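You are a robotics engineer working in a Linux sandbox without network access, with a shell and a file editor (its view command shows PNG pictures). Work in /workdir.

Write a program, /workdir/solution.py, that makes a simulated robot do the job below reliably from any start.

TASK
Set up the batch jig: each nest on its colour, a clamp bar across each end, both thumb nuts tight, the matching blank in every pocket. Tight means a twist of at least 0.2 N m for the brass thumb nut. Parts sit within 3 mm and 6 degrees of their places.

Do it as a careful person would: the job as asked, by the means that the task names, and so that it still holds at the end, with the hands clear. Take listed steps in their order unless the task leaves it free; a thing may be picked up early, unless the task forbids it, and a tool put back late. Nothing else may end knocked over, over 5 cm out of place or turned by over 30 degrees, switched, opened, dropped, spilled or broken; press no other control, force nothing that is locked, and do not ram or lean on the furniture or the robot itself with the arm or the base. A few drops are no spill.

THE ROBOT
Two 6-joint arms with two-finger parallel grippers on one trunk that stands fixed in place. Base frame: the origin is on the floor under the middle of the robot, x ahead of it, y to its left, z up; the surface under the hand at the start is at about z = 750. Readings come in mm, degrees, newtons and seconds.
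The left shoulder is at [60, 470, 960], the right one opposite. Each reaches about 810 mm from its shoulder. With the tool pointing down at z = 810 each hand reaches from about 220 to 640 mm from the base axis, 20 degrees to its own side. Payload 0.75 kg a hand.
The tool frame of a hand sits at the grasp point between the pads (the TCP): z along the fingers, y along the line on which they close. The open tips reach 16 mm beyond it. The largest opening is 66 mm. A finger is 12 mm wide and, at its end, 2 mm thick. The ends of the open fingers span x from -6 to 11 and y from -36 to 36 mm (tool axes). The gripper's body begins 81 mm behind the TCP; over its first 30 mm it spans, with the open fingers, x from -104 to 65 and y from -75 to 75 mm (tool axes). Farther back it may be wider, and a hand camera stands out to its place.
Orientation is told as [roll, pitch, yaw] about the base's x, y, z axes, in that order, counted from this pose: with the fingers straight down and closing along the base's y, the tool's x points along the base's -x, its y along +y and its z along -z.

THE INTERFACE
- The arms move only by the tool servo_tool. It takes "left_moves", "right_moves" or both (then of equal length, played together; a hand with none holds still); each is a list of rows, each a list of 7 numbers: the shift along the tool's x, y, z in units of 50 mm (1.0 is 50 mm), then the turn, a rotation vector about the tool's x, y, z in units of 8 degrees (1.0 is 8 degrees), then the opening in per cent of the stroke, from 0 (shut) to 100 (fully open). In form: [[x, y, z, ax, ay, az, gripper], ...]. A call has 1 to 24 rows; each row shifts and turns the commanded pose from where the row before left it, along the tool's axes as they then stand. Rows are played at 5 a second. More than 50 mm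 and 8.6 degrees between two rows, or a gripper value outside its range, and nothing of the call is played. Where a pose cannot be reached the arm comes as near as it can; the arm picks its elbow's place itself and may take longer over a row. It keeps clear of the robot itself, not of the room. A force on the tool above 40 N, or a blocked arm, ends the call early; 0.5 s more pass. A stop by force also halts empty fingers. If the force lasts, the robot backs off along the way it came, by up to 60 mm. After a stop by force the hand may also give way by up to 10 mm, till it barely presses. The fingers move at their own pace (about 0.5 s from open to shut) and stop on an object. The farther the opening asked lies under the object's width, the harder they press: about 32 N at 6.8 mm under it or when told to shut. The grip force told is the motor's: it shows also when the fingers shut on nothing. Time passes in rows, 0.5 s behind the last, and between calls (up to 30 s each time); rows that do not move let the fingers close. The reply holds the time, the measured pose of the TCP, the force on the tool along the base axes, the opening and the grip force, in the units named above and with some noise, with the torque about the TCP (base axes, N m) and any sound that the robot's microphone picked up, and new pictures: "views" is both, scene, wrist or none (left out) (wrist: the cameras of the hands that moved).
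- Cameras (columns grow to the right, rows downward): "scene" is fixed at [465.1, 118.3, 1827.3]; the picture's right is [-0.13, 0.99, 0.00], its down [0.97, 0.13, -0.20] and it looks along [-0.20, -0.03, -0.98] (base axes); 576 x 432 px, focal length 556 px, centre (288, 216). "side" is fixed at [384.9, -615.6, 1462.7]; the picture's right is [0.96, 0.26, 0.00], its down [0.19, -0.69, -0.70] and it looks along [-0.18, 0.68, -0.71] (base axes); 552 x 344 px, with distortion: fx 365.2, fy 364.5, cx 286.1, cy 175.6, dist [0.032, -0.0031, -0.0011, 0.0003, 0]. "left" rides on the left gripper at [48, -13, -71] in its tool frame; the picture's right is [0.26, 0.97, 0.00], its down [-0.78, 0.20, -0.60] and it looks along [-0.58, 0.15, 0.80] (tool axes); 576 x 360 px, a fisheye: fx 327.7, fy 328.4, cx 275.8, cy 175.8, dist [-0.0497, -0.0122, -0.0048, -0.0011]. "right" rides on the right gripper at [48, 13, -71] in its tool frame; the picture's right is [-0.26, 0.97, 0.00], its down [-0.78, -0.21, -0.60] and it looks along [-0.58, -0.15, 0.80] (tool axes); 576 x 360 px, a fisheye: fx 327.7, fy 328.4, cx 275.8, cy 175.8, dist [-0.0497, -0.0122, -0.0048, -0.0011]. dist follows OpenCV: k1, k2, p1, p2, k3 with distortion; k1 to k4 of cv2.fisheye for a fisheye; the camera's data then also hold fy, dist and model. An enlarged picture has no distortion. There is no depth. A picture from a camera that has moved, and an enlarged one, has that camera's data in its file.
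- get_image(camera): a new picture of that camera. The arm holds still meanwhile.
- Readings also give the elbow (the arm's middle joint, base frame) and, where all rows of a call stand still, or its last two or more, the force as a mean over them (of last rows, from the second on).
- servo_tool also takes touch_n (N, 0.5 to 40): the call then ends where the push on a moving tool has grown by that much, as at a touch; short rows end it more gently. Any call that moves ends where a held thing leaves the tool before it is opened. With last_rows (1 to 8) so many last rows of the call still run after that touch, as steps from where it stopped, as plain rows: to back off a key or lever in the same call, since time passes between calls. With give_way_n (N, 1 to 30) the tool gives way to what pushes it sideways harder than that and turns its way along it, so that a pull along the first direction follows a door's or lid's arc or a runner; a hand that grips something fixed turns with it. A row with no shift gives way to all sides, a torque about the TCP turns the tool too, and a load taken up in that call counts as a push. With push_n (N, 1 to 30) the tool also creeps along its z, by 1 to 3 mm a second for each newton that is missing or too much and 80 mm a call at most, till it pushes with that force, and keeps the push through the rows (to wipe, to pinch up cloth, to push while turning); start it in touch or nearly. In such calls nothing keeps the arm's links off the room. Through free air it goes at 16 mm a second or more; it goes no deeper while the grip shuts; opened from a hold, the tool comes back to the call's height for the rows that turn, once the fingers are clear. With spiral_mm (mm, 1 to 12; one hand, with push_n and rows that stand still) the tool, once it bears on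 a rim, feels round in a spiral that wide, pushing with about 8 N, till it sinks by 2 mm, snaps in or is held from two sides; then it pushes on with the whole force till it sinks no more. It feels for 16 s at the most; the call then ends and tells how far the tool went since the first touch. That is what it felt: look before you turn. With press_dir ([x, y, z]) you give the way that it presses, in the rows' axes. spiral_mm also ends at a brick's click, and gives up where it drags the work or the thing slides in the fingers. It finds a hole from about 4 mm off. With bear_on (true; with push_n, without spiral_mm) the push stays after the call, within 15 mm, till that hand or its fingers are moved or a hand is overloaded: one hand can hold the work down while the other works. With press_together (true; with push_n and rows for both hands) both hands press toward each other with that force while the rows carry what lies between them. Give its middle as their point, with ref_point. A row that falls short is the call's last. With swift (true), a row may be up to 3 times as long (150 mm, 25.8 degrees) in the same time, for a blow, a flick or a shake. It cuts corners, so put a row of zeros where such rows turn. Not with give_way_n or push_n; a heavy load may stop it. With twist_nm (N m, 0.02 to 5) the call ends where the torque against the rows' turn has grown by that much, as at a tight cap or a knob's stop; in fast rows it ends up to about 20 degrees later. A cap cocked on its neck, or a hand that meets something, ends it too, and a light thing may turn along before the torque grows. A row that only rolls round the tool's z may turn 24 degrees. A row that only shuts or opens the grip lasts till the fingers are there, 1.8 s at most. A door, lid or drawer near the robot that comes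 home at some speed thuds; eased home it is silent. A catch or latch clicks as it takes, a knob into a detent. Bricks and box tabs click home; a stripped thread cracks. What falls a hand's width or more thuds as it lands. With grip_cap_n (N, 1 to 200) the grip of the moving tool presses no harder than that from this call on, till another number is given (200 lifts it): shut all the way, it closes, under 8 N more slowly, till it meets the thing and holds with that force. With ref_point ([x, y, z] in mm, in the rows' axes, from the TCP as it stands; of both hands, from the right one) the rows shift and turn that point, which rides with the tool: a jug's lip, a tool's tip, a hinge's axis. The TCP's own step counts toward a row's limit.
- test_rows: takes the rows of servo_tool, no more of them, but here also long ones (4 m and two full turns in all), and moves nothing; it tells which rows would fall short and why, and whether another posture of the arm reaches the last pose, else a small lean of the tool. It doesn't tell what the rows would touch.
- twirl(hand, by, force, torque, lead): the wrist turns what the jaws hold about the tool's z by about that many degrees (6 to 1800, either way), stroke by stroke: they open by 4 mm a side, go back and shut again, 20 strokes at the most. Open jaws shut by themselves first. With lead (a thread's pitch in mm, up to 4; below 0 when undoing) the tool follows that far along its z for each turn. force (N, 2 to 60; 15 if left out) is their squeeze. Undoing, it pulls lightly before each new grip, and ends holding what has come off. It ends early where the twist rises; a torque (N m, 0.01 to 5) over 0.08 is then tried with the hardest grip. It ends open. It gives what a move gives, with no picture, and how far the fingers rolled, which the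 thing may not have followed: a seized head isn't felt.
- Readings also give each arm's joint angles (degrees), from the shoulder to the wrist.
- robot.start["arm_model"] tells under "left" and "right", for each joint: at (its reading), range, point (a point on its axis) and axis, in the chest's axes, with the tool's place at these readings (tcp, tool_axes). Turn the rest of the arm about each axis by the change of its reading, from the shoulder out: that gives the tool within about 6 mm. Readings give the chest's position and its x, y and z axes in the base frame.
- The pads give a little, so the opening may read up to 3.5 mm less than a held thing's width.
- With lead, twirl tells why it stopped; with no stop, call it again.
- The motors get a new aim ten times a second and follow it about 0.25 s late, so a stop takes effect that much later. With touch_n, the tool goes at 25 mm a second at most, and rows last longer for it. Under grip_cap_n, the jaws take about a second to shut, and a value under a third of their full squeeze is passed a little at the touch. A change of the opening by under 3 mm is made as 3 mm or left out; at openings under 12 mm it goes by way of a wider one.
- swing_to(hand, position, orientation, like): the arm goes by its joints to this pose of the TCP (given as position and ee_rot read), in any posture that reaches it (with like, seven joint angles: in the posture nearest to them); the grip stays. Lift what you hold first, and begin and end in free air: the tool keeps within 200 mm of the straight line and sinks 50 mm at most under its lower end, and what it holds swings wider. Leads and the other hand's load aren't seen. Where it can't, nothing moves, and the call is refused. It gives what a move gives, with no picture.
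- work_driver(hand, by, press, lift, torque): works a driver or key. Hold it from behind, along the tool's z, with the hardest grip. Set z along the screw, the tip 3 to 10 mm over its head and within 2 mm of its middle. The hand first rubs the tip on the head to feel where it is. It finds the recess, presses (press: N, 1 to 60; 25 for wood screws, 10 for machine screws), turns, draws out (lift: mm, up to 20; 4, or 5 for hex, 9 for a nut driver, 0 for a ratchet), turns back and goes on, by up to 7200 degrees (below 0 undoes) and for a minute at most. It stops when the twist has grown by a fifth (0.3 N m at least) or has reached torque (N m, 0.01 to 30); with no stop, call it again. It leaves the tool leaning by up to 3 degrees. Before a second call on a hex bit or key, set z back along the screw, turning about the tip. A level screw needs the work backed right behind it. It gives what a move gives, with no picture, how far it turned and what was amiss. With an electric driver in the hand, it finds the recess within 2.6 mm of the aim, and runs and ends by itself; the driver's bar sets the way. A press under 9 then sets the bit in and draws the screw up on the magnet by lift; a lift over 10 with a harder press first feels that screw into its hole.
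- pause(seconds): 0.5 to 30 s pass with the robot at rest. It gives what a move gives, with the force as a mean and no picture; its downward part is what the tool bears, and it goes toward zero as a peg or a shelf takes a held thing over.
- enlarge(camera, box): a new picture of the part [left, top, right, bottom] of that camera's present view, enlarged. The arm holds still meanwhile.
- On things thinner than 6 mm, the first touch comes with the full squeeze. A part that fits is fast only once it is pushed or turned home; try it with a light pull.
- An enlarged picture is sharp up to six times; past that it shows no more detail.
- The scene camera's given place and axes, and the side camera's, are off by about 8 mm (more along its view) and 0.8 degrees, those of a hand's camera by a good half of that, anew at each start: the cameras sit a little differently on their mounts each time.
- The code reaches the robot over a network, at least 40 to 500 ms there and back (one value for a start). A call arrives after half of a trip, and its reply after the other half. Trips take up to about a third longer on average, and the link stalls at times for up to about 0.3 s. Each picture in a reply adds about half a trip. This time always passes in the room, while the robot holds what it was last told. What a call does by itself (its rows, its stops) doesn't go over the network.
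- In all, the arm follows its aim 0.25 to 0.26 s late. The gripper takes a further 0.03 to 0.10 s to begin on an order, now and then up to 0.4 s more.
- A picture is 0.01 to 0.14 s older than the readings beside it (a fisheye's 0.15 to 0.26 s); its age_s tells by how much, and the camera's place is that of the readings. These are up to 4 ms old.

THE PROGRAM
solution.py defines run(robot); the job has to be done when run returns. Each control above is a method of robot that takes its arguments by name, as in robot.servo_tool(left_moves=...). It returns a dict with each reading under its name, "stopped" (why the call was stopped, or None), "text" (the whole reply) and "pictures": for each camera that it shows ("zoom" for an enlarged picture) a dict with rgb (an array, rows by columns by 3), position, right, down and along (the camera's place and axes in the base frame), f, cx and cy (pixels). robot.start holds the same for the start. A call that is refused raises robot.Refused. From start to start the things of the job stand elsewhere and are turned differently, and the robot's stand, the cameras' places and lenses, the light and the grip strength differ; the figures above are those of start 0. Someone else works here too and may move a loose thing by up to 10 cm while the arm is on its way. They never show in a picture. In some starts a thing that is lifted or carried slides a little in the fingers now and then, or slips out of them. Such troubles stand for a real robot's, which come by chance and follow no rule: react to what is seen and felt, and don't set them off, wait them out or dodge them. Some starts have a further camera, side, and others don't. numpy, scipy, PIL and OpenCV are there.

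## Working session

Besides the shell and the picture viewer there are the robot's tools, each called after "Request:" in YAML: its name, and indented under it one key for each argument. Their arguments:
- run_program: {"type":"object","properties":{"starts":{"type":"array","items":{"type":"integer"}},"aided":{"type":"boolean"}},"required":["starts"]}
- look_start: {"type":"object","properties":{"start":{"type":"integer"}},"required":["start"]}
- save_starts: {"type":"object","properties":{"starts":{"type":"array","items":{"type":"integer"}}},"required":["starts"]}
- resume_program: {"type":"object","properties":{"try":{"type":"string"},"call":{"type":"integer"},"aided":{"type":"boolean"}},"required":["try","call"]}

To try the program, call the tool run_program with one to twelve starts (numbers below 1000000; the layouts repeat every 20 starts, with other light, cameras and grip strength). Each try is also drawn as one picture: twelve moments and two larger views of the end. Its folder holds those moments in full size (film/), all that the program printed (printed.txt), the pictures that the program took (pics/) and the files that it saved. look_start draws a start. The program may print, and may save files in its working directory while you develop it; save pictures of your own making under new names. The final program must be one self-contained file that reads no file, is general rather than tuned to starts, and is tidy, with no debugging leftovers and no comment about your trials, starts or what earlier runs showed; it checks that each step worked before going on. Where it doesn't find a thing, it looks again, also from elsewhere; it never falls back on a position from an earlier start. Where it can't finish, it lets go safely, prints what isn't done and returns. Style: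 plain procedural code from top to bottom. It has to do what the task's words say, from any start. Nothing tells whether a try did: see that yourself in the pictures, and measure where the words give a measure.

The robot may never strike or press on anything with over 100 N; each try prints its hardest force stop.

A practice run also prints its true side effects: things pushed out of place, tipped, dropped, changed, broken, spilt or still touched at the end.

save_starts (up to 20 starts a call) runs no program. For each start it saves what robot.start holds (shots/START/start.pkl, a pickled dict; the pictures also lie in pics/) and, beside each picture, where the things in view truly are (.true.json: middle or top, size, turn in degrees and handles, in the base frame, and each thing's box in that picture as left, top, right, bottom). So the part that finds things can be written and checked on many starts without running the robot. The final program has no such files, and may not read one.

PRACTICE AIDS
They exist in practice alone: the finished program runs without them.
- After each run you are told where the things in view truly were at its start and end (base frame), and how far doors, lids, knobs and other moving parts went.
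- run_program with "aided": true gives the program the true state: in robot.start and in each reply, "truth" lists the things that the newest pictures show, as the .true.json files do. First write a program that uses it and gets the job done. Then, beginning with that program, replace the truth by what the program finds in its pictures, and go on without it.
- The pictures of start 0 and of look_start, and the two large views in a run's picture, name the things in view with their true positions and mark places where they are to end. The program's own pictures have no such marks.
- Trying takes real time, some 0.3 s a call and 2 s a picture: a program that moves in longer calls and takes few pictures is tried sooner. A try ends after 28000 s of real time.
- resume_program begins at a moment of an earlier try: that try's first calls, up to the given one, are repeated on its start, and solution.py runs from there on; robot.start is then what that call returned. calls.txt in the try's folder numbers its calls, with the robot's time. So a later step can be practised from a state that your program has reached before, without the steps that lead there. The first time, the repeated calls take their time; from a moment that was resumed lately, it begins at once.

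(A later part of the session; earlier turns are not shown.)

```bash
cd /workdir; cat src/a_head.py src/b_shapes.py src/c_vision.py
```

```text
"""Set up the batch jig: nests, clamp bars, thumb nuts, blanks.

The fixed camera finds the things. Each arm is calibrated on the jig with its hand camera, and
every grip and every insertion is aimed by fitting edge models of the parts to hand pictures.
Lengths are in mm, angles in degrees; poses are 4 x 4 matrices in a frame whose table is level.
"""
import itertools
from types import SimpleNamespace as Record

import cv2
import numpy as np
from numpy.linalg import inv, norm
from scipy.optimize import least_squares
from scipy.spatial import ConvexHull
from scipy.spatial.transform import Rotation


class Trouble(Exception):
    """A step did not go as it should; the table has to be looked over again."""


# ---------------------------------------------------------------- poses

def frame(axes, origin=(0, 0, 0)):
    pose = np.eye(4)
    pose[:3, :3], pose[:3, 3] = axes, origin
    return pose


def shift(x=0, y=0, z=0):
    return frame(np.eye(3), (x, y, z))


def turn(axis, angle):
    i, j = {'x': (1, 2), 'y': (2, 0), 'z': (0, 1)}[axis]
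    pose = np.eye(4)
    pose[i, i] = pose[j, j] = np.cos(np.radians(angle))
    pose[j, i] = np.sin(np.radians(angle))
    pose[i, j] = -pose[j, i]
    return pose


def from_six(six):
    """The pose of a shift and a rotation vector."""
    return frame(Rotation.from_rotvec(six[3:], degrees=True).as_matrix(), six[:3])


def to_six(pose):
    return np.r_[pose[:3, 3], Rotation.from_matrix(pose[:3, :3]).as_rotvec(degrees=True)]


def apply(pose, points):
    return points @ pose[:3, :3].T + pose[:3, 3]


def heading(pose):
    return np.degrees(np.arctan2(pose[1, 0], pose[0, 0]))


def tilt(pose):
    return np.degrees(np.arccos(np.clip(pose[2, 2], -1, 1)))


def level(pose, z):
    """The same place and heading, lying flat at height z."""
    return shift(*pose[:2, 3], z) @ turn('z', heading(pose))


def apart(a, b):
    return norm(a[:2, 3] - b[:2, 3])


# ---------------------------------------------------------------- shapes

def polygon(corners, across):
    a = 2 * np.pi * np.arange(corners) / corners
    return across / 2 * np.c_[np.cos(a), np.sin(a)]


def circle(diameter):
    return polygon(40 if diameter > 15 else 16, diameter)


def hexagon(across_flats):
    return polygon(6, across_flats / np.cos(np.pi / 6))


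def rectangle(length, width):
    return np.array([[1, -1], [1, 1], [-1, 1], [-1, -1]]) * [length / 2, width / 2]


def layer(outline, z):
    return np.c_[outline, np.full(len(outline), z)]


def edge_samples(a, b, face1, face2, step):
    """Rows of point, direction and the two face normals along the edge from a to b."""
    count = int(np.ceil(norm(b - a) / step))
    points = a + np.outer((np.arange(count) + 0.5) / count, b - a)
    return np.hstack([points, np.tile(np.r_[(b - a) / norm(b - a), face1, face2], (count, 1))])


def solid(corners, step=2.0, marks=(), fillet=0.5):
    """A convex body; marks are the outlines of holes and prints on its top."""
    hull = ConvexHull(corners)
    normals, edges = hull.equations[:, :3], []
    for f, k in itertools.product(range(len(normals)), range(3)):
        g = hull.neighbors[f, k]
        if g > f and normals[f] @ normals[g] < 0.999:
            a, b = corners[np.delete(hull.simplices[f], k)]
            inset = 0.29 * fillet * (normals[f] + normals[g]) * (normals[f] @ normals[g] < 0.3)
            edges.append(edge_samples(a - inset, b - inset, normals[f], normals[g], step))
    up = np.array([0, 0, 1.0])
    for outline in marks:
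        ring = layer(outline, corners[:, 2].max())
        edges += [edge_samples(a, b, up, 0 * up, step) for a, b in zip(ring, np.roll(ring, -1, 0))]
    return Record(corners=corners, planes=np.unique(hull.equations.round(4), axis=0),
                  edges=np.vstack(edges))


def prism(outline, low, high, **more):
    return solid(np.vstack([layer(outline, low), layer(outline, high)]), **more)


def patches(colour, xs, ys, z):
    return colour, layer(np.array(list(itertools.product(xs, ys)), float), z)


def kind(solids, paint, symmetry, height, width=0, pinch=0, offsets=(0,), fallen=()):
    """symmetry: the turn that leaves it the same; width: across the grip; pinch: the height
    of the finger tips over its foot; offsets: where along its length it may be taken;
    fallen: the other ways in which it can lie."""
    return Record(solids=solids, paint=paint, symmetry=symmetry, height=height, width=width,
                  pinch=pinch, offsets=offsets, rests=[np.eye(4), *fallen])


def on_side(width, middle):
    return shift(z=width / 2) @ turn('y', 90) @ shift(z=-middle)


def nest_kind(colour, pocket):
    marks = [pocket + [x, 0] for x in POCKETS] + [circle(9) + [x, 0] for x in (-PIN, PIN)]
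    return kind([prism(rectangle(196, 41), 0, 10, marks=marks)],
                [patches(colour, (-70, -23.5, 23.5, 70), (-14, -7, 0, 7, 14), 10)],
                180, 10, 41, 1.5, (0, -24, -45, -70))


def blank_kind(colour, outline, symmetry, width, fallen=()):
    spots = np.linspace(-6, 6, 5)
    return kind([prism(outline, 0, 24, step=1.2)], [patches(colour, spots, spots, 24)],
                symmetry, 24, width, 12, fallen=fallen)


def jig_kind():
    half = np.array([[110.5, -8.6], [110.5, 8.6], [68, 8.6], [68, 11.8], [-68, 11.8], [-68, 8.6]])
    stripes = [np.vstack([half, -half]) + [0, y] for y in ROWS.values()]
    solids = [prism(rectangle(226, 156), 0, PLATE, marks=stripes, step=3)]
    for x, y in itertools.product((-PIN, PIN), ROWS.values()):
        top, tip = (39, 4.6) if y else (STUD, 6.4)
        rings = [layer(polygon(12, d) + [x, y], z) for d, z in ((8, PLATE), (8, top - 3), (tip, top))]
        solids.append(solid(np.vstack(rings), step=6))
    paint = [patches(colour, (-104, -97, -72, 72, 97, 104), (y - 4, y + 4), PLATE)
             for colour, y in ROWS.items()]
    return kind(solids, paint, 360, PLATE)


def nut_kind():
    head = [layer(circle(d), z) for d, z in ((26.3, 9), (26.3, 19.5), (24.1, 21))]
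    solids = [solid(np.vstack(head), 1.2, [circle(8.85)], fillet=0), prism(circle(16), 0, 9)]
    return kind(solids, [('brass', layer(circle(14), 21))], 0, 21, 26, 10,
                fallen=[on_side(26, 15), shift(z=21) @ turn('y', 180)])


TABLE = 750.0
PLATE, STUD = 14.0, 42.0                    # heights over the table
PIN, POCKETS = 84.0, (-47.0, 0.0, 47.0)     # places along a nest
ROWS = {'red': -45.0, 'green': 45.0, 'blue': 0.0}
BLANKS = {'seal': 'red', 'hexagon': 'green', 'cube': 'blue'}
KINDS = {
    'jig': jig_kind(),
    'red nest': nest_kind('red', circle(28)),
    'green nest': nest_kind('green', hexagon(25.6)),
    'blue nest': nest_kind('blue', rectangle(25, 25)),
    'bar': kind([prism(rectangle(118, 18), 0, 10,
                       marks=[circle(9.4) + [y, 0] for y in ROWS.values()])],
                [patches('black', (-33, -22, -12, 12, 22, 33), (-4, 0, 4), 10)],
                180, 10, 18, 1.5, (0, -22, -40)),
    'nut': nut_kind(),
    'seal': blank_kind('brass', circle(27), 0, 27, [on_side(27, 12)]),
    'hexagon': blank_kind('copper', hexagon(24.6), 60, 24.6, [on_side(24.6, 12) @ turn('z', 30)]),
    'cube': blank_kind('steel', rectangle(24, 24), 90, 24),
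}


def bodies(name, pose):
    return [(pose, body) for body in KINDS[name].solids]


def middle(name, pose):
    return apply(pose, np.array([0, 0, KINDS[name].height / 2]))


def finger_solids():
    """The wedge and the knuckle of the finger on the +y side, at an opening of zero."""
    wedge = np.array([[-1.6, 0, 16], [8.4, 0, 16], [-1.6, 1.6, 16], [8.4, 1.6, 16],
                      [-17.1, 4.05, -30], [17.2, 5, -30], [-17.1, 21, -30], [17.8, 21, -30]])
    profile = [(-18, -30), (18, -30), (28, -42), (32, -52), (30, -75), (-28, -75)]
    knuckle = np.array([[x, y, z] for x, z in profile for y in (4.5, 21 - (z + 30) / 3)], float)
    return [solid(wedge, 1.5, fillet=0), solid(knuckle, 5, fillet=0)]


FINGER = finger_solids()
PAD = 3.2       # the middle of the finger tips along the tool's x
HOUSING = np.vstack([solid(np.array(list(itertools.product(*box)), float), 8).edges[:, :3] for box in (
    ((-28, 28), (-76, 76), (-99, -79)), ((40, 66), (-23, 23), (-100, -72)),
    ((-110, -68), (-21, 21), (-138, -97)), ((-36, 36), (-36, 36), (-230, -99)))])


def fingers(tool, gap):
    return [(tool @ np.diag([1, side, 1, 1]) @ shift(y=gap / 2), body)
            for side in (1, -1) for body in FINGER]


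def outline_points(model):
    return np.vstack([apply(pose, np.vstack([body.corners, body.edges[::2, :3]]))
                      for pose, body in model])


def hand_points(gap):
    return np.vstack([outline_points(fingers(np.eye(4), gap)), HOUSING])


# ---------------------------------------------------------------- pictures

SWELL = 0.4    # pixels


def make_view(picture, pose=None):
    """A picture with its lens and its camera's pose; clear marks the pixels that may be used."""
    if pose is None:
        pose = frame(np.array([picture['right'], picture['down'], picture['along']]).T,
                     picture['position'])
    rgb = cv2.GaussianBlur(np.asarray(picture['rgb'], np.float32), (0, 0), 0.6)
    return Record(rgb=rgb, pose=pose, clear=np.pad(np.ones(np.array(rgb.shape[:2]) - 6, np.uint8), 3),
                  centre=np.array([picture['cx'], picture['cy']]) - 0.5,
                  focal=np.array([picture['f'], picture.get('fy', picture['f'])]),
                  fisheye=picture['dist'] if picture.get('model') == 'fisheye' else None)


def project(view, points):
    local = apply(inv(view.pose), points)
    if view.fisheye is None:
        scale = 1 / np.maximum(local[..., 2], 1e-3)
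    else:
        radius = np.hypot(local[..., 0], local[..., 1]) + 1e-9
        angle = np.minimum(np.arctan2(radius, local[..., 2]), 1.2)
        scale = angle * np.polyval([*view.fisheye[3::-1], 1], angle ** 2) / radius
    return local[..., :2] * scale[..., None] * view.focal + view.centre


def in_sight(view, pixels):
    columns, rows = np.moveaxis(np.clip(pixels.round(), 0, np.array(view.clear.shape[::-1]) - 1).astype(int), -1, 0)
    return view.clear[rows, columns] > 0


def blank_out(view, model):
    """The view without the pixels that show these near things, whose edges would mislead."""
    clear = view.clear.copy()
    for part in model:
        outline = cv2.convexHull(project(view, outline_points([part])).round().astype(np.int32))
        cv2.fillConvexPoly(clear, outline, 0)
        cv2.polylines(clear, [outline], True, 0, 5)
    return Record(**dict(vars(view), clear=clear))


def sample(view, pixels):
    return cv2.remap(view.rgb, pixels.astype(np.float32), None, cv2.INTER_LINEAR,
                     borderMode=cv2.BORDER_REPLICATE)


def hidden(view, points, screens):
    """Which points have one of the (pose, solid) screens between them and the camera."""
    covered = np.zeros(len(points), bool)
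    for pose, body in screens:
        local, eye = apply(inv(pose), points), apply(inv(pose), view.pose[:3, 3])
        start = local @ body.planes[:, :3].T + body.planes[:, 3]
        end = body.planes[:, :3] @ eye + body.planes[:, 3]
        crossing = start / (start - end + 1e-9)
        enter = np.where(start > end, crossing, 0).max(1)
        leave = np.where(start < end, crossing, 1).min(1)
        covered |= np.maximum(enter, 0) < np.minimum(leave, 1)
    return covered


def visible_edges(view, model, screens):
    """The edges of the model that the camera can see: points, directions, the way out of the
    body where they are its outline, and weights."""
    found = []
    for k, (pose, body) in enumerate(model):
        sight = apply(inv(pose), view.pose[:3, 3]) - body.edges[:, :3]
        face1, face2 = body.edges[:, 6:9], body.edges[:, 9:12]
        front1, front2 = ((sight * face).sum(1) / norm(sight, axis=1) for face in (face1, face2))
        crease = (np.minimum(front1, front2) > 0.15) & ((face1 * face2).sum(1) < 0.8)
        outward = (face1 + face2) * (front1 * front2 < 0)[:, None]
        rows = np.c_[apply(pose, body.edges[:, :3]), body.edges[:, 3:6] @ pose[:3, :3].T,
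                     outward @ pose[:3, :3].T, np.where(crease, 0.5, 1)]
        rows = rows[crease | ((front1 > 0) != (front2 > 0))]
        rows = rows[in_sight(view, project(view, rows[:, :3]))]
        found.append(rows[~hidden(view, rows[:, :3], model[:k] + model[k + 1:] + screens)])
    return np.hsplit(np.vstack(found), [3, 6, 9])


def edge_peaks(view, pixels, along, across, reach):
    """Places and strengths of the colour steps on a line across each edge point."""
    steps = np.arange(-reach - 1, reach + 1.01, 0.5)
    lines = pixels[:, None] + steps[:, None] * across[:, None]
    colours = sum(sample(view, lines + k * along[:, None]) for k in (-1.2, 0, 1.2)) / 3
    slope = norm(colours[:, 2:] - colours[:, :-2], axis=2)
    before, here, after = slope[:, :-2], slope[:, 1:-1], slope[:, 2:]
    places = steps[2:-2] + 0.25 * (before - after) / np.minimum(before - 2 * here + after, -1e-6)
    peak = (here > before) & (here >= after) & in_sight(view, lines[:, 2:-2])
    return np.where(peak, places, 0), peak * here ** 2 / (here ** 2 + 50)


def fit(view, model, pose, play, screens=(), blur=4.0):
    """Move the model, a list of (pose, solid) that rides with pose, onto the picture's edges.

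    play: how far each of the six coordinates may be off, in the axes of pose; blur: how many
    pixels the edges may be off at first. A seventh coordinate lets the outline swell or shrink
    a little, as light and shadow make it. Gives the new pose, the share of the edges that was
    found, and the spread that is left."""
    prior, now = np.diag(1 / np.square([*play, SWELL])), pose
    for width in np.geomspace(blur, 0.7, 2 + int(np.log2(blur) * 1.5)):
        moved = now @ inv(pose)
        points, ways, outward, trust = visible_edges(view, [(moved @ p, b) for p, b in model], list(screens))
        if len(points) < 12:
            return Record(pose=pose, share=0.0, count=0, spread=np.diag(np.square(play)))
        pixels = project(view, points)
        along = project(view, points + 0.05 * ways) - pixels
        along /= norm(along, axis=1)[:, None] + 1e-12
        across = along[:, ::-1] * [1, -1]
        places, strength = edge_peaks(view, pixels, along, across, np.ceil(2.5 * width))
        local = apply(inv(now), points)
        nudged = [apply(now @ from_six(0.01 * e), local) for e in np.eye(6)] + [points + 0.01 * outward]
        slopes = np.stack([((project(view, p) - pixels) * across).sum(1) / 0.01 for p in nudged], 1)
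        slopes[:, 6] = np.sign(slopes[:, 6].round(3))
        step, gone = np.zeros(7), np.r_[to_six(inv(pose) @ now), 0]
        for _ in range(4):
            near = strength * np.exp(-0.5 * ((places - (slopes @ step)[:, None]) / width) ** 2)
            total = near.sum(1) + 1e-9
            weight = trust[:, 0] * total / (total + 0.15)
            weight *= min(1, 40 / weight.sum()) / (0.5 * width) ** 2
            spread = inv(slopes.T @ (slopes * weight[:, None]) + prior)
            step = spread @ (slopes.T @ (weight * (near * places).sum(1) / total) - prior @ gone)
        now = now @ from_six(step[:6])
    match = (strength * np.exp(-0.5 * (places - (slopes @ step)[:, None]) ** 2)).max(1)
    return Record(pose=now, share=np.average(match, weights=trust[:, 0]), count=len(match), spread=spread[:6, :6])


def edge_field(rgb):
    """How clear an edge each pixel lies on, times the cosine and sine of twice its direction."""
    gx, gy = (cv2.Sobel(rgb, -1, *order, scale=1 / 8) for order in ((1, 0), (0, 1)))
    strength = (gx * gx + gy * gy).sum(2) + 40
    return np.dstack([f.sum(2) / strength for f in (gy * gy - gx * gx, -2 * gx * gy)])


def plan_field(view, xs, ys, z):
    """The edge field of the picture as it falls on a level grid at height z."""
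    pixels = project(view, np.dstack([*np.meshgrid(xs, ys), np.full((len(ys), len(xs)), z)]))
    return edge_field(cv2.GaussianBlur(sample(view, pixels), (0, 0), 0.7)) * in_sight(view, pixels)[..., None]


def edge_match(field, points, ways, rim):
    """How well edges agree with the field at each place; points count cells from that place."""
    cells = np.clip(np.round(points[:, 1::-1]).astype(int), -rim, rim) + rim
    doubled = 2 * np.arctan2(ways[:, 1], ways[:, 0])
    pattern = np.zeros((2 * rim + 1, 2 * rim + 1, 2), np.float32)
    np.add.at(pattern, tuple(cells.T), np.c_[np.cos(doubled), np.sin(doubled)])
    return cv2.matchTemplate(field, pattern, cv2.TM_CCORR)


def sweep(view, name, z, low, high, headings, grain, count):
    """The likeliest poses of a thing that stands at height z with its middle between low and
    high, by the edge directions in a plan view at the height of its top."""
    edges = KINDS[name].solids[0].edges
    ups, sharp = edges[:, [8, 11]], (edges[:, 6:9] * edges[:, 9:]).sum(1) < 0.9
    points, ways = np.hsplit(edges[(ups.max(1) > 0.05) & (sharp | (ups.min(1) < 0.05)), :6], 2)
    rim = int(norm(points[:, :2], axis=1).max() / grain) + 3
    xs, ys = (np.arange(a - rim * grain, b + rim * grain, grain) for a, b in zip(low, high))
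    field = plan_field(view, xs, ys, z + points[:, 2].mean())
    scores = [edge_match(field, apply(turn('z', a), points) / grain, apply(turn('z', a), ways), rim) for a in headings]
    best, angles = np.max(scores, 0), np.asarray(headings)[np.argmax(scores, 0)]
    peaks = np.argwhere(best == cv2.dilate(best, np.ones((9, 9), np.uint8)))
    peaks = peaks[np.argsort(-best[tuple(peaks.T)])[:count]]
    return [shift(xs[j + rim], ys[i + rim], z) @ turn('z', angles[i, j]) for i, j in peaks]


def slant_sweep(view, name, rest, spot, reach):
    """The likeliest poses, with their scores, of a small thing that lies fallen over within reach
    of the spot. Its outline depends on the line of sight, and is cast along that."""
    eye, z, rim = view.pose[:3, 3], spot[2] + middle(name, rest)[2], 36
    field = plan_field(view, *(c + np.arange(-reach - rim, reach + rim + 1) for c in spot[:2]), z)
    whole, found = Record(**dict(vars(view), clear=np.ones_like(view.clear))), []
    for angle in range(0, 360 if tilt(rest) < 135 else 1, 12):
        pose = shift(*spot) @ turn('z', angle) @ rest
        points, ways, _, _ = visible_edges(whole, bodies(name, pose), [])
        a, b = (eye + (p - eye) * (z - eye[2]) / (p[:, 2:] - eye[2]) for p in (points, points + 0.1 * ways))
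        scores = edge_match(field, a - spot, b - a, rim) / len(a)
        i, j = np.unravel_index(scores.argmax(), scores.shape)
        found.append(Record(score=scores[i, j], pose=shift(j - reach, i - reach) @ pose))
    return sorted(found, key=lambda f: -f.score)[:3]


# Each colour is one or more boxes of (hue, saturation, value), from low to high.
COLOURS = {
    'red': [((-20, 0.22, 0.2), (9, 1, 1))],
    'green': [((115, 0.22, 0.15), (178, 1, 1))],
    'blue': [((200, 0.38, 0.2), (245, 1, 1))],
    'black': [((120, 0, 0), (290, 0.55, 0.5)), ((-60, 0, 0), (300, 0.2, 0.5))],
    'brass': [((37, 0.2, 0.25), (80, 1, 1))],
    'copper': [((14, 0.2, 0.25), (40, 1, 1))],
    'steel': [((130, 0, 0.3), (250, 0.4, 1)), ((-60, 0, 0.3), (300, 0.15, 1))],
}


def colour_match(view, name, pose, screens=()):
    """The share of a thing's top that has the right colour; glare counts as nearly right.
    A quarter of the top has to be in view."""
    votes, count = [], 0
    if tilt(pose) > 45:
        pose = shift(*middle(name, pose)) @ shift(z=-KINDS[name].height / 2)
    for colour, spots in KINDS[name].paint:
        points = apply(pose, spots)
        rgb = sample(view, project(view, points)[None]) / 255
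        hsv = cv2.cvtColor(rgb, cv2.COLOR_RGB2HSV)[0]
        hsv[:, 0] = (hsv[:, 0] + 60) % 360 - 60
        right = np.any([((hsv >= a) & (hsv <= b)).all(1) for a, b in COLOURS[colour]], 0)
        glare = (rgb[0, :, :2] > 0.94).all(1)
        seen = in_sight(view, project(view, points)) & ~hidden(view, points, screens)
        votes += list(np.maximum(right, 0.8 * glare)[seen])
        count += len(points)
    return (sum(votes) + 0.5) / (max(len(votes), count / 4) + 1)


def judge(view, name, pose, play, screens=(), blur=3.0):
    """Fit one thing and score it by its edges and its colour."""
    result = fit(view, bodies(name, pose), pose, play, screens, blur)
    result.name, result.seat = name, None
    result.score = result.share * (0.4 + 0.6 * colour_match(view, name, result.pose, screens))
    return result


def encloses(thing, point, margin=0.0):
    """Whether the point lies in the box round a thing, widened by margin."""
    shape = KINDS[thing.name]
    half = np.r_[shape.solids[0].corners[:, :2].max(0), shape.height / 2]
    return bool((abs(apply(inv(thing.pose), point) - [0, 0, half[2]]) < half + margin + [0, 0, 3]).all())


def sightings(view, name, low, high, count, taken=(), z=TABLE, play=(5, 5, 0.5, 0.2, 0.2, 5), screens=()):
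    """Places between low and high where the picture may show such a thing upright, best first."""
    long = KINDS[name].symmetry >= 180
    headings = np.arange(0, 180 if long else KINDS[name].symmetry or 1, 2.5 if long else 10)
    poses = sweep(view, name, z, low, high, headings, 2 if long else 1, 4 * count)
    poses = [p for p in poses if not any(encloses(t, middle(name, p)) for t in taken)][:count]
    if name == 'jig':
        poses += [p @ turn('z', 180) for p in poses]
    return sorted((judge(view, name, p, play, screens) for p in poses), key=lambda f: -f.score)


def choose(found, wanted, least):
    """The best sightings that do not overlap, as many of each name as are wanted."""
    chosen = []
    for f in sorted(found, key=lambda f: -f.score):
        room = wanted.count(f.name) > [c.name for c in chosen].count(f.name)
        if room and f.score > least and not any(
                encloses(a, middle(b.name, b.pose), 5) for c in chosen for a, b in ((c, f), (f, c))):
            chosen.append(f)
    return chosen
```

```bash
cd /workdir; cat src/d_arms.py src/e_calibrate.py
```

```text
# ---------------------------------------------------------------- arms

UPPER_ARM, CRANK = np.hypot(300, 59.55), np.degrees(np.arctan2(59.55, 300))
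FOREARM, HAND = 300.0, 199.6
LOWEST = np.array([-160, -95, 16, -170, -102, -172])
HIGHEST = np.array([160, 68.5, 168, 170, 122, 172])
DOWN = np.diag([-1.0, 1, -1, 1])
# A joint hangs off its aim by about SAG and stops short of it by about BAND; SLACK takes it
# well back through that play.
SAG = np.array([0, -1.15, -0.55, 0, 0, 0])
BAND = np.array([0.25, 0.7, 0.42, 0.13, 0.1, 0.3])
SLACK = np.array([1.0, 2.2, 1.5, 1.0, 1.0, 1.3])


def shoulder(side):
    return np.array([60.0, -470 * side, 960])


def forward(side, q):
    return (shift(*shoulder(side)) @ turn('z', side * q[0]) @ turn('y', q[1] + CRANK)
            @ shift(z=UPPER_ARM) @ turn('y', q[2] - CRANK - 90) @ shift(x=FOREARM)
            @ turn('x', side * q[3]) @ turn('y', q[4]) @ turn('x', side * q[5])
            @ shift(x=HAND) @ turn('y', 90))


def inverse(side, pose):
    """The two postures, one for each bend of the wrist, that give this pose of the tool."""
    x, y, z = pose[:3, 3] - HAND * pose[:3, 2] - shoulder(side)
    cosine = (x * x + y * y + z * z - UPPER_ARM ** 2 - FOREARM ** 2) / (2 * UPPER_ARM * FOREARM)
    if abs(cosine) > 1:
        return []
    bend = np.arccos(cosine)
    lift = np.arctan2(np.hypot(x, y), z) - np.arctan2(FOREARM * np.sin(bend), UPPER_ARM + FOREARM * cosine)
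    swivel, lift, bend = np.degrees([np.arctan2(y, x), lift, bend])
    w = (turn('z', swivel) @ turn('y', lift + bend - 90)).T @ pose @ turn('y', -90)
    return [np.r_[side * swivel, lift - CRANK, bend + CRANK, np.degrees([
        side * np.arctan2(s * w[1, 0], -s * w[2, 0]), s * np.arccos(np.clip(w[0, 0], -1, 1)),
        side * np.arctan2(s * w[0, 1], s * w[0, 2])])] for s in (1, -1)]


def make_arm(robot, name, side):
    mount = shift(48, 12.8 * side, -70.8) @ turn('z', 90 + 14.83 * side) @ turn('x', -36.62)
    arm = Record(robot=robot, name=name, side=side, drawn_mount=mount, mount=mount,
                 offsets=np.zeros(6), base=np.zeros(3), calibrated=False, sag=SAG,
                 held=None, hold=None, taken=None, origin=None)
    note(arm, robot.start)
    arm.aim = arm.joints
    return arm


def note(arm, reply):
    """Take over the arm's readings; the pose is read more finely than the joints."""
    axes = Rotation.from_euler('xyz', reply[arm.name + '_ee_rot'], degrees=True).as_matrix()
    rough = np.delete(reply[arm.name + '_joint angles'], 2)
    fine = inverse(arm.side, frame(axes, reply[arm.name + '_position']) @ DOWN)
    arm.joints = next((q for q in fine if abs(q - rough).max() < 3), rough)
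    arm.gap = reply[arm.name + '_finger_gap']
    arm.moment = np.array(reply[arm.name + '_moment'])


def tool_pose(arm, q=None):
    """Where the tool truly is at these readings of the joints, or at the present ones."""
    return shift(*arm.base) @ forward(arm.side, (arm.joints if q is None else q) + arm.offsets)


def postures(arm, pose):
    found = [q - arm.offsets for q in inverse(arm.side, shift(*-arm.base) @ pose)]
    return [q for q in found if (q > LOWEST).all() and (q < HIGHEST).all()]


def posture(arm, pose, like=None):
    """The joint readings for this pose that are nearest to the given or the present ones."""
    like = arm.joints if like is None else like
    found = [q for q in postures(arm, pose) if abs(q - like).max() < 100]
    if not found:
        raise Trouble('the %s arm cannot get there' % arm.name)
    return min(found, key=lambda q: abs(q - like).max())


def command(arm, control, **arguments):
    try:
        reply = control(**arguments)
    except arm.robot.Refused as reason:
        raise Trouble('a move was refused: %s' % reason)
    note(arm, reply)
    if reply['stopped']:
        arm.aim = arm.joints
    return reply


def swing(arm, aim):
    """Move by the joints; a long way that is refused is gone in halves."""
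    pose = forward(arm.side, aim)
    angles = Rotation.from_matrix((pose @ DOWN)[:3, :3]).as_euler('xyz', degrees=True)
    try:
        reply = command(arm, arm.robot.swing_to, hand=arm.name, position=pose[:3, 3].tolist(),
                        orientation=angles.tolist(), like=np.insert(aim, 2, 0).tolist())
    except Trouble:
        if abs(aim - arm.joints).max() < 40:
            raise
        swing(arm, (aim + arm.joints + arm.sag) / 2)
        return swing(arm, aim)
    if reply['stopped']:
        raise Trouble('the %s arm was %s' % (arm.name, reply['stopped']))
    arm.aim = aim


def play_rows(arm, rows, **options):
    """Gives the reason for which the rows were stopped, if they were."""
    return command(arm, arm.robot.servo_tool, views='none', **options, **{arm.name + '_moves': rows})['stopped']


def glide(arm, way):
    """Go through a list of postures, one row for each, with the fingers shut."""
    poses = [forward(arm.side, q) for q in [arm.aim] + [q + arm.sag for q in way]]
    rows = [[*(to_six(inv(a) @ b) / np.repeat([50, 8], 3)).tolist(), 0.0] for a, b in zip(poses, poses[1:])]
    for k in range(0, len(rows), 24):
        if stopped := play_rows(arm, rows[k:k + 24]):
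            raise Trouble('the %s arm was %s' % (arm.name, stopped))
    arm.aim = way[-1] + arm.sag


def set_gap(arm, gap):
    play_rows(arm, [[0.0] * 6 + [float(min(1.5 * gap + 0.7, 100)) if gap else 0.0]])


def approach(arm, pose, tolerance=1.0, tries=3):
    """Come down to the pose with every joint moving the way it does in a descent, and lead
    each by what it stopped short, so that friction leaves the tool where it should be."""
    want = posture(arm, pose)
    above = posture(arm, shift(z=10) @ pose, want)
    way = np.where(abs(want - above) > 0.1, np.sign(want - above), np.sign(want - arm.joints))
    for attempt in range(tries):
        arm.lead = arm.sag + way * BAND
        if ((want - arm.joints) * way < -0.1).any() or tool_pose(arm)[2, 3] < pose[2, 3] + 10:
            swing(arm, above + arm.lead - way * SLACK)
        swing(arm, want + arm.lead)
        miss = to_six(inv(pose) @ tool_pose(arm))
        arm.sag = np.clip(arm.sag + (want - arm.joints) * (0.35 if norm(miss[:3]) < 1.2 else 0.8), SAG - 1, SAG + 1)
        if norm(miss[:3]) < tolerance and norm(miss[3:]) < tolerance:
            break
    if norm(miss[:3]) > 6:
        raise Trouble('something is in the way of the %s hand' % arm.name)


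def lower(arm, pose):
    """Go on down after an approach; gives how far above the pose the tool stays."""
    swing(arm, posture(arm, pose) + arm.lead)
    return tool_pose(arm)[2, 3] - pose[2, 3]


def rise(arm, height):
    """Go straight up: the aims are first taken across the joints' play."""
    here, target = arm.joints, raised(arm, arm.joints, height)
    way = np.where(abs(target - here) > 0.01 * height, np.sign(target - here), 0)
    swing(arm, here + 0.15 * (target - here) + arm.sag + way * BAND)
    swing(arm, target + arm.sag + way * BAND)


def raised(arm, q, height):
    """The posture that much higher, drawn in a little where the arm is too short for it."""
    pose = shift(z=height) @ tool_pose(arm, q)
    inward = (shoulder(arm.side) - pose[:3, 3]) * [1, 1, 0]
    for share in (0, 0.01, 0.02, 0.04, 0.08, 0.15):
        for other in postures(arm, shift(*share * inward) @ pose):
            if abs(other - q).max() < 70:
                return other
    return q - [0, height / 8, 0, 0, 0, 0]


def hand_view(arm):
    command(arm, arm.robot.pause, seconds=0.5)
    picture = arm.robot.get_image(camera=arm.name)['pictures'][arm.name]
    return make_view(picture, tool_pose(arm) @ arm.mount)


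# ---------------------------------------------------------------- keeping clear

MAP_CORNER, MAP_CELLS, MAP_CELL = np.array([0.0, -900]), (450, 900), 2.0
STAND_EDGE, STAND_TOP = 173.0, 839.0      # the plate that carries the arms


def far_edge(world):
    """Behind the jig stand things that are not the job's."""
    return outline_points(bodies('jig', world.jig.pose)[:1])[:, 0].max()


def height_map(world, margin, without=()):
    """How high the things on the table reach, each widened by margin. Whatever may stand
    behind the job's things and well to their sides is counted as walls."""
    heights = np.full(MAP_CELLS, TABLE, np.float32)
    for behind, height in ((22, 25), (32, 45), (220, 300)):
        heights[int((far_edge(world) + behind + 10 * world.doubt - MAP_CORNER[0]) / MAP_CELL):] = TABLE + height
    ys = MAP_CORNER[1] + MAP_CELL * np.arange(MAP_CELLS[1])
    heights[:, (ys < world.bounds[0][1] - 200) | (ys > world.bounds[1][1] + 200)] = TABLE + 200
    heights[:int((STAND_EDGE + max(arm.base[0] for arm in world.arms) - MAP_CORNER[0]) / MAP_CELL)] = STAND_TOP
    tops = [apply(pose, body.corners) for thing in [world.jig] + world.parts
            if not any(thing is other for other in without)
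            for pose, body in bodies(thing.name, thing.pose)]
    for corners in sorted(tops, key=lambda c: c[:, 2].max()):
        cells = np.round((corners[:, :2] - MAP_CORNER) / MAP_CELL).astype(np.int32)
        cv2.fillConvexPoly(heights, cv2.convexHull(cells[:, ::-1].copy()), float(corners[:, 2].max()))
    size = 2 * int(margin / MAP_CELL) + 1
    return cv2.dilate(heights, cv2.getStructuringElement(cv2.MORPH_ELLIPSE, (size, size)))


def headroom(heights, points):
    """How far the points could sink before they touch; below zero where they do."""
    cells = np.round((points[:, :2] - MAP_CORNER) / MAP_CELL).astype(int)
    return (points[:, 2] - heights[tuple(np.clip(cells, 0, np.array(MAP_CELLS) - 1).T)]).min()


def off_stand(arm, q, points):
    """How far the robot, which goes by its readings, takes the hand to be from its stand."""
    x, _, z = apply(forward(arm.side, q), points).T
    return np.maximum(x - STAND_EDGE, z - STAND_TOP).min()


def level_way(arm, first, last):
    """Postures, a small step apart, that take a part straight and level from one posture to
    the other; none if the arm cannot follow that line."""
    start, end = tool_pose(arm, first), tool_pose(arm, last)
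    for spin in heading(end @ inv(start)) + np.array([0, 360, -360]):
        shares = np.linspace(0, 1, 2 + int(max(norm((end - start)[:3, 3]) / 24, abs(spin) / 7)))
        way = [first]
        for share in shares[1:]:
            pose = frame((turn('z', share * spin) @ start)[:3, :3], (start + share * (end - start))[:3, 3])
            way += [q for q in postures(arm, pose) if abs(q - way[-1]).max() < 22][:1]
        if len(way) == len(shares) and abs(way[-1] - last).max() < 30:
            return way[1:]
    return []


def travel(world, arm, target, clearance=16):
    """Go to a posture, by way of points high enough to clear everything. A part is carried
    slowly and level where that can be done, so that it lands well if it slips."""
    heights = height_map(world, 14, [arm.held])
    points = hand_points(arm.gap)
    if arm.held:
        points = np.vstack([points, outline_points(bodies(arm.held.name, arm.hold))])
    for up, over in sorted(itertools.product((0, 15, 30, 50, 90, 140, 200), repeat=2), key=sum):
        first, last = raised(arm, arm.joints, up), raised(arm, target, over)
        way = level_way(arm, first, last) if arm.held else []
        steps = [first, *way, last] if way else np.linspace(first, last, 3 + int(abs(first - last).max() / 4))
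        if all(headroom(heights, apply(tool_pose(arm, q), points)) > clearance for q in steps):
            break
    if up:
        rise(arm, up)
    if len(way) > 2:
        glide(arm, way)
    for q in [last, target] if over else [target]:
        swing(arm, q + arm.sag)


def park(world, arm):
    """Out of the fixed camera's view and the other arm's way."""
    pose = shift(180, -540 * arm.side, 1060) @ turn('z', -30 * arm.side) @ DOWN
    target = inverse(arm.side, pose)[0]
    if abs(target - arm.joints).max() > 6:
        if world.bounds:
            travel(world, arm, target, 45)
        else:
            swing(arm, target)


def park_arms(world, but=None):
    for arm in world.arms:
        if arm is not but:
            park(world, arm)


# ---------------------------------------------------------------- calibration

def viewpoint(arm, spot, yaw, lean, height):
    """The pose of the tool from which its camera, that high over the spot, sees it just
    beyond the finger tips."""
    pose = turn('z', yaw) @ turn('y', -lean) @ DOWN
    camera = pose @ arm.drawn_mount
    sight = camera[:3, :3] @ [0, -0.25, 1]
    return shift(*(spot + sight * height / sight[2] - camera[:3, 3])) @ pose


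def viewing_postures(world, arm, spot, count, heights=(190, 250)):
    """Postures that show the spot, as unlike each other as they can be."""
    ground, points, found = height_map(world, 40), hand_points(66), []
    for yaw, lean, height in itertools.product(range(0, 360, 20), range(-30, 36, 13), heights):
        pose = viewpoint(arm, spot, yaw, lean, height)
        if headroom(ground, apply(pose, points)) > 55:
            found += [(abs(lean) + height / 10, q) for q in postures(arm, pose)
                      if q[1] > -25 and 28 < q[2] < 140 and abs(q[3]) < 70 and q[4] > 15
                      and world.dice.random() >= min(world.doubt, 0.5)]
    found = [q for _, q in sorted(found, key=lambda entry: entry[0])]
    chosen = found[:1]
    while len(chosen) < min(count, len(found)):
        chosen.append(max(found, key=lambda q: min(norm((q - c) * [3, 1, 1, 1, 1, 0.5]) for c in chosen)))
    return sorted(chosen, key=lambda q: q[5])


def fit_mount(arm, views):
    """Where the camera sits, from the open fingers: their edges alone are in all the pictures."""
    view = Record(**dict(vars(views[0]), rgb=np.mean([v.rgb for v in views], 0), pose=arm.drawn_mount))
    model = fingers(np.eye(4), 66)
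    points, ways = np.hsplit(np.array([np.r_[p, w] for p, w, _, _ in zip(
        *visible_edges(view, model[::2], model[1::2])) if p[2] > -28]), 2)
    along = project(view, points + 0.05 * ways) - project(view, points)
    doubled = 2 * np.arctan2(along[:, 1], along[:, 0])
    field = cv2.GaussianBlur(np.mean([edge_field(v.rgb) for v in views], 0), (0, 0), 2)
    shifts = np.mgrid[-14:15, -14:15, -22:23:2].reshape(3, -1).T @ arm.drawn_mount[:3, :3].T
    edges = sample(Record(rgb=field), project(view, shifts[:, None] + points))
    pose = shift(*shifts[np.argmax((edges * np.c_[np.cos(doubled), np.sin(doubled)]).sum((1, 2)))])
    for blur in (3, 2):
        model = fingers(pose, 66)
        seen = fit(view, model[::2], pose, (2, 2, 2, 0.2, 0.2, 0.2), model[1::2], blur)
        pose = seen.pose
    if seen.share < 0.45:
        raise Trouble('the %s camera does not show its fingers' % arm.name)
    arm.mount = inv(pose) @ arm.drawn_mount


def adjust_arm(arm, jig, sights):
    """Find the joints' offsets and the base's place that explain (joints, jig as seen, spread)."""
    floor = np.diag([0.5, 0.5, 0.5, 0.15, 0.15, 0.15]) ** 2
    scales = [np.linalg.cholesky(inv(spread + floor)).T for _, _, spread in sights]

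    def misses(x):
        arm.offsets, arm.base = x[:6], x[6:]
        found = [scale @ to_six(inv(jig) @ tool_pose(arm, q) @ arm.mount @ seen)
                 for (q, seen, _), scale in zip(sights, scales)]
        return np.concatenate(found + [x / [1.2, 1.2, 1.5, 3, 3, 3, 15, 15, 4]])

    best = least_squares(misses, np.r_[arm.offsets, arm.base], loss='soft_l1', f_scale=1.5)
    return norm(misses(best.x)[:-9].reshape(-1, 6), axis=1)


def past_hand(arm, view):
    """A hand picture without the fingers and what they hold."""
    tool = view.pose @ inv(arm.mount)
    return blank_out(view, fingers(tool, arm.gap) + (bodies(arm.held.name, tool @ arm.hold) if arm.held else []))


def assembly(world, without=None):
    """The jig with all that is seated on it."""
    return [body for thing in [world.jig] + [p for p in world.parts if p.seat and p is not without]
            for body in bodies(thing.name, thing.pose)]


def find_jig(world, view, reach):
    """The jig in a hand picture; reach: how far it may be off."""
    pose = world.jig.pose
    starts, play, blur = [level(pose, TABLE)], (3, 3, 2, 0.6, 0.6, 1.5), 6
    if reach > 5:
        starts = sweep(view, 'jig', TABLE, pose[:2, 3] - reach, pose[:2, 3] + reach,
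                       heading(pose) + np.arange(-12, 13, 2), 3, 4)
        play, blur = (15, 15, 12, 4, 4, 4), 12
    found = [fit(view, [(s @ inv(pose) @ p, b) for p, b in assembly(world)], s, play, blur=blur) for s in starts]
    return max(found, key=lambda f: f.share * colour_match(view, 'jig', f.pose))


def calibrate(world, arm):
    """Look at the jig from several postures and learn how the readings differ from the truth."""
    park_arms(world, but=arm)
    set_gap(arm, 70)
    shots = []
    for q in viewing_postures(world, arm, world.jig.pose[:3, 3], 8):
        travel(world, arm, q, 45)
        shots.append((arm.joints, hand_view(arm)))
    learn_arm(world, arm, shots)


def learn_arm(world, arm, shots):
    arm.offsets, arm.base = np.zeros(6), np.zeros(3)
    fit_mount(arm, [view for _, view in shots])
    for reach in (50, 12, 0):
        sights = []
        for q, view in shots:
            view.pose = tool_pose(arm, q) @ arm.mount
            seen = find_jig(world, past_hand(arm, view), reach)
            if seen.share > 0.55 and seen.count > 150:
                sights.append((q, inv(view.pose) @ seen.pose, seen.spread))
        misses = adjust_arm(arm, world.jig.pose, sights) if sights else np.zeros(0)
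    if (misses < 6).sum() < max(3, len(shots) / 2):
        raise Trouble('the %s hand camera does not find the jig' % arm.name)
    arm.calibrated = True
```

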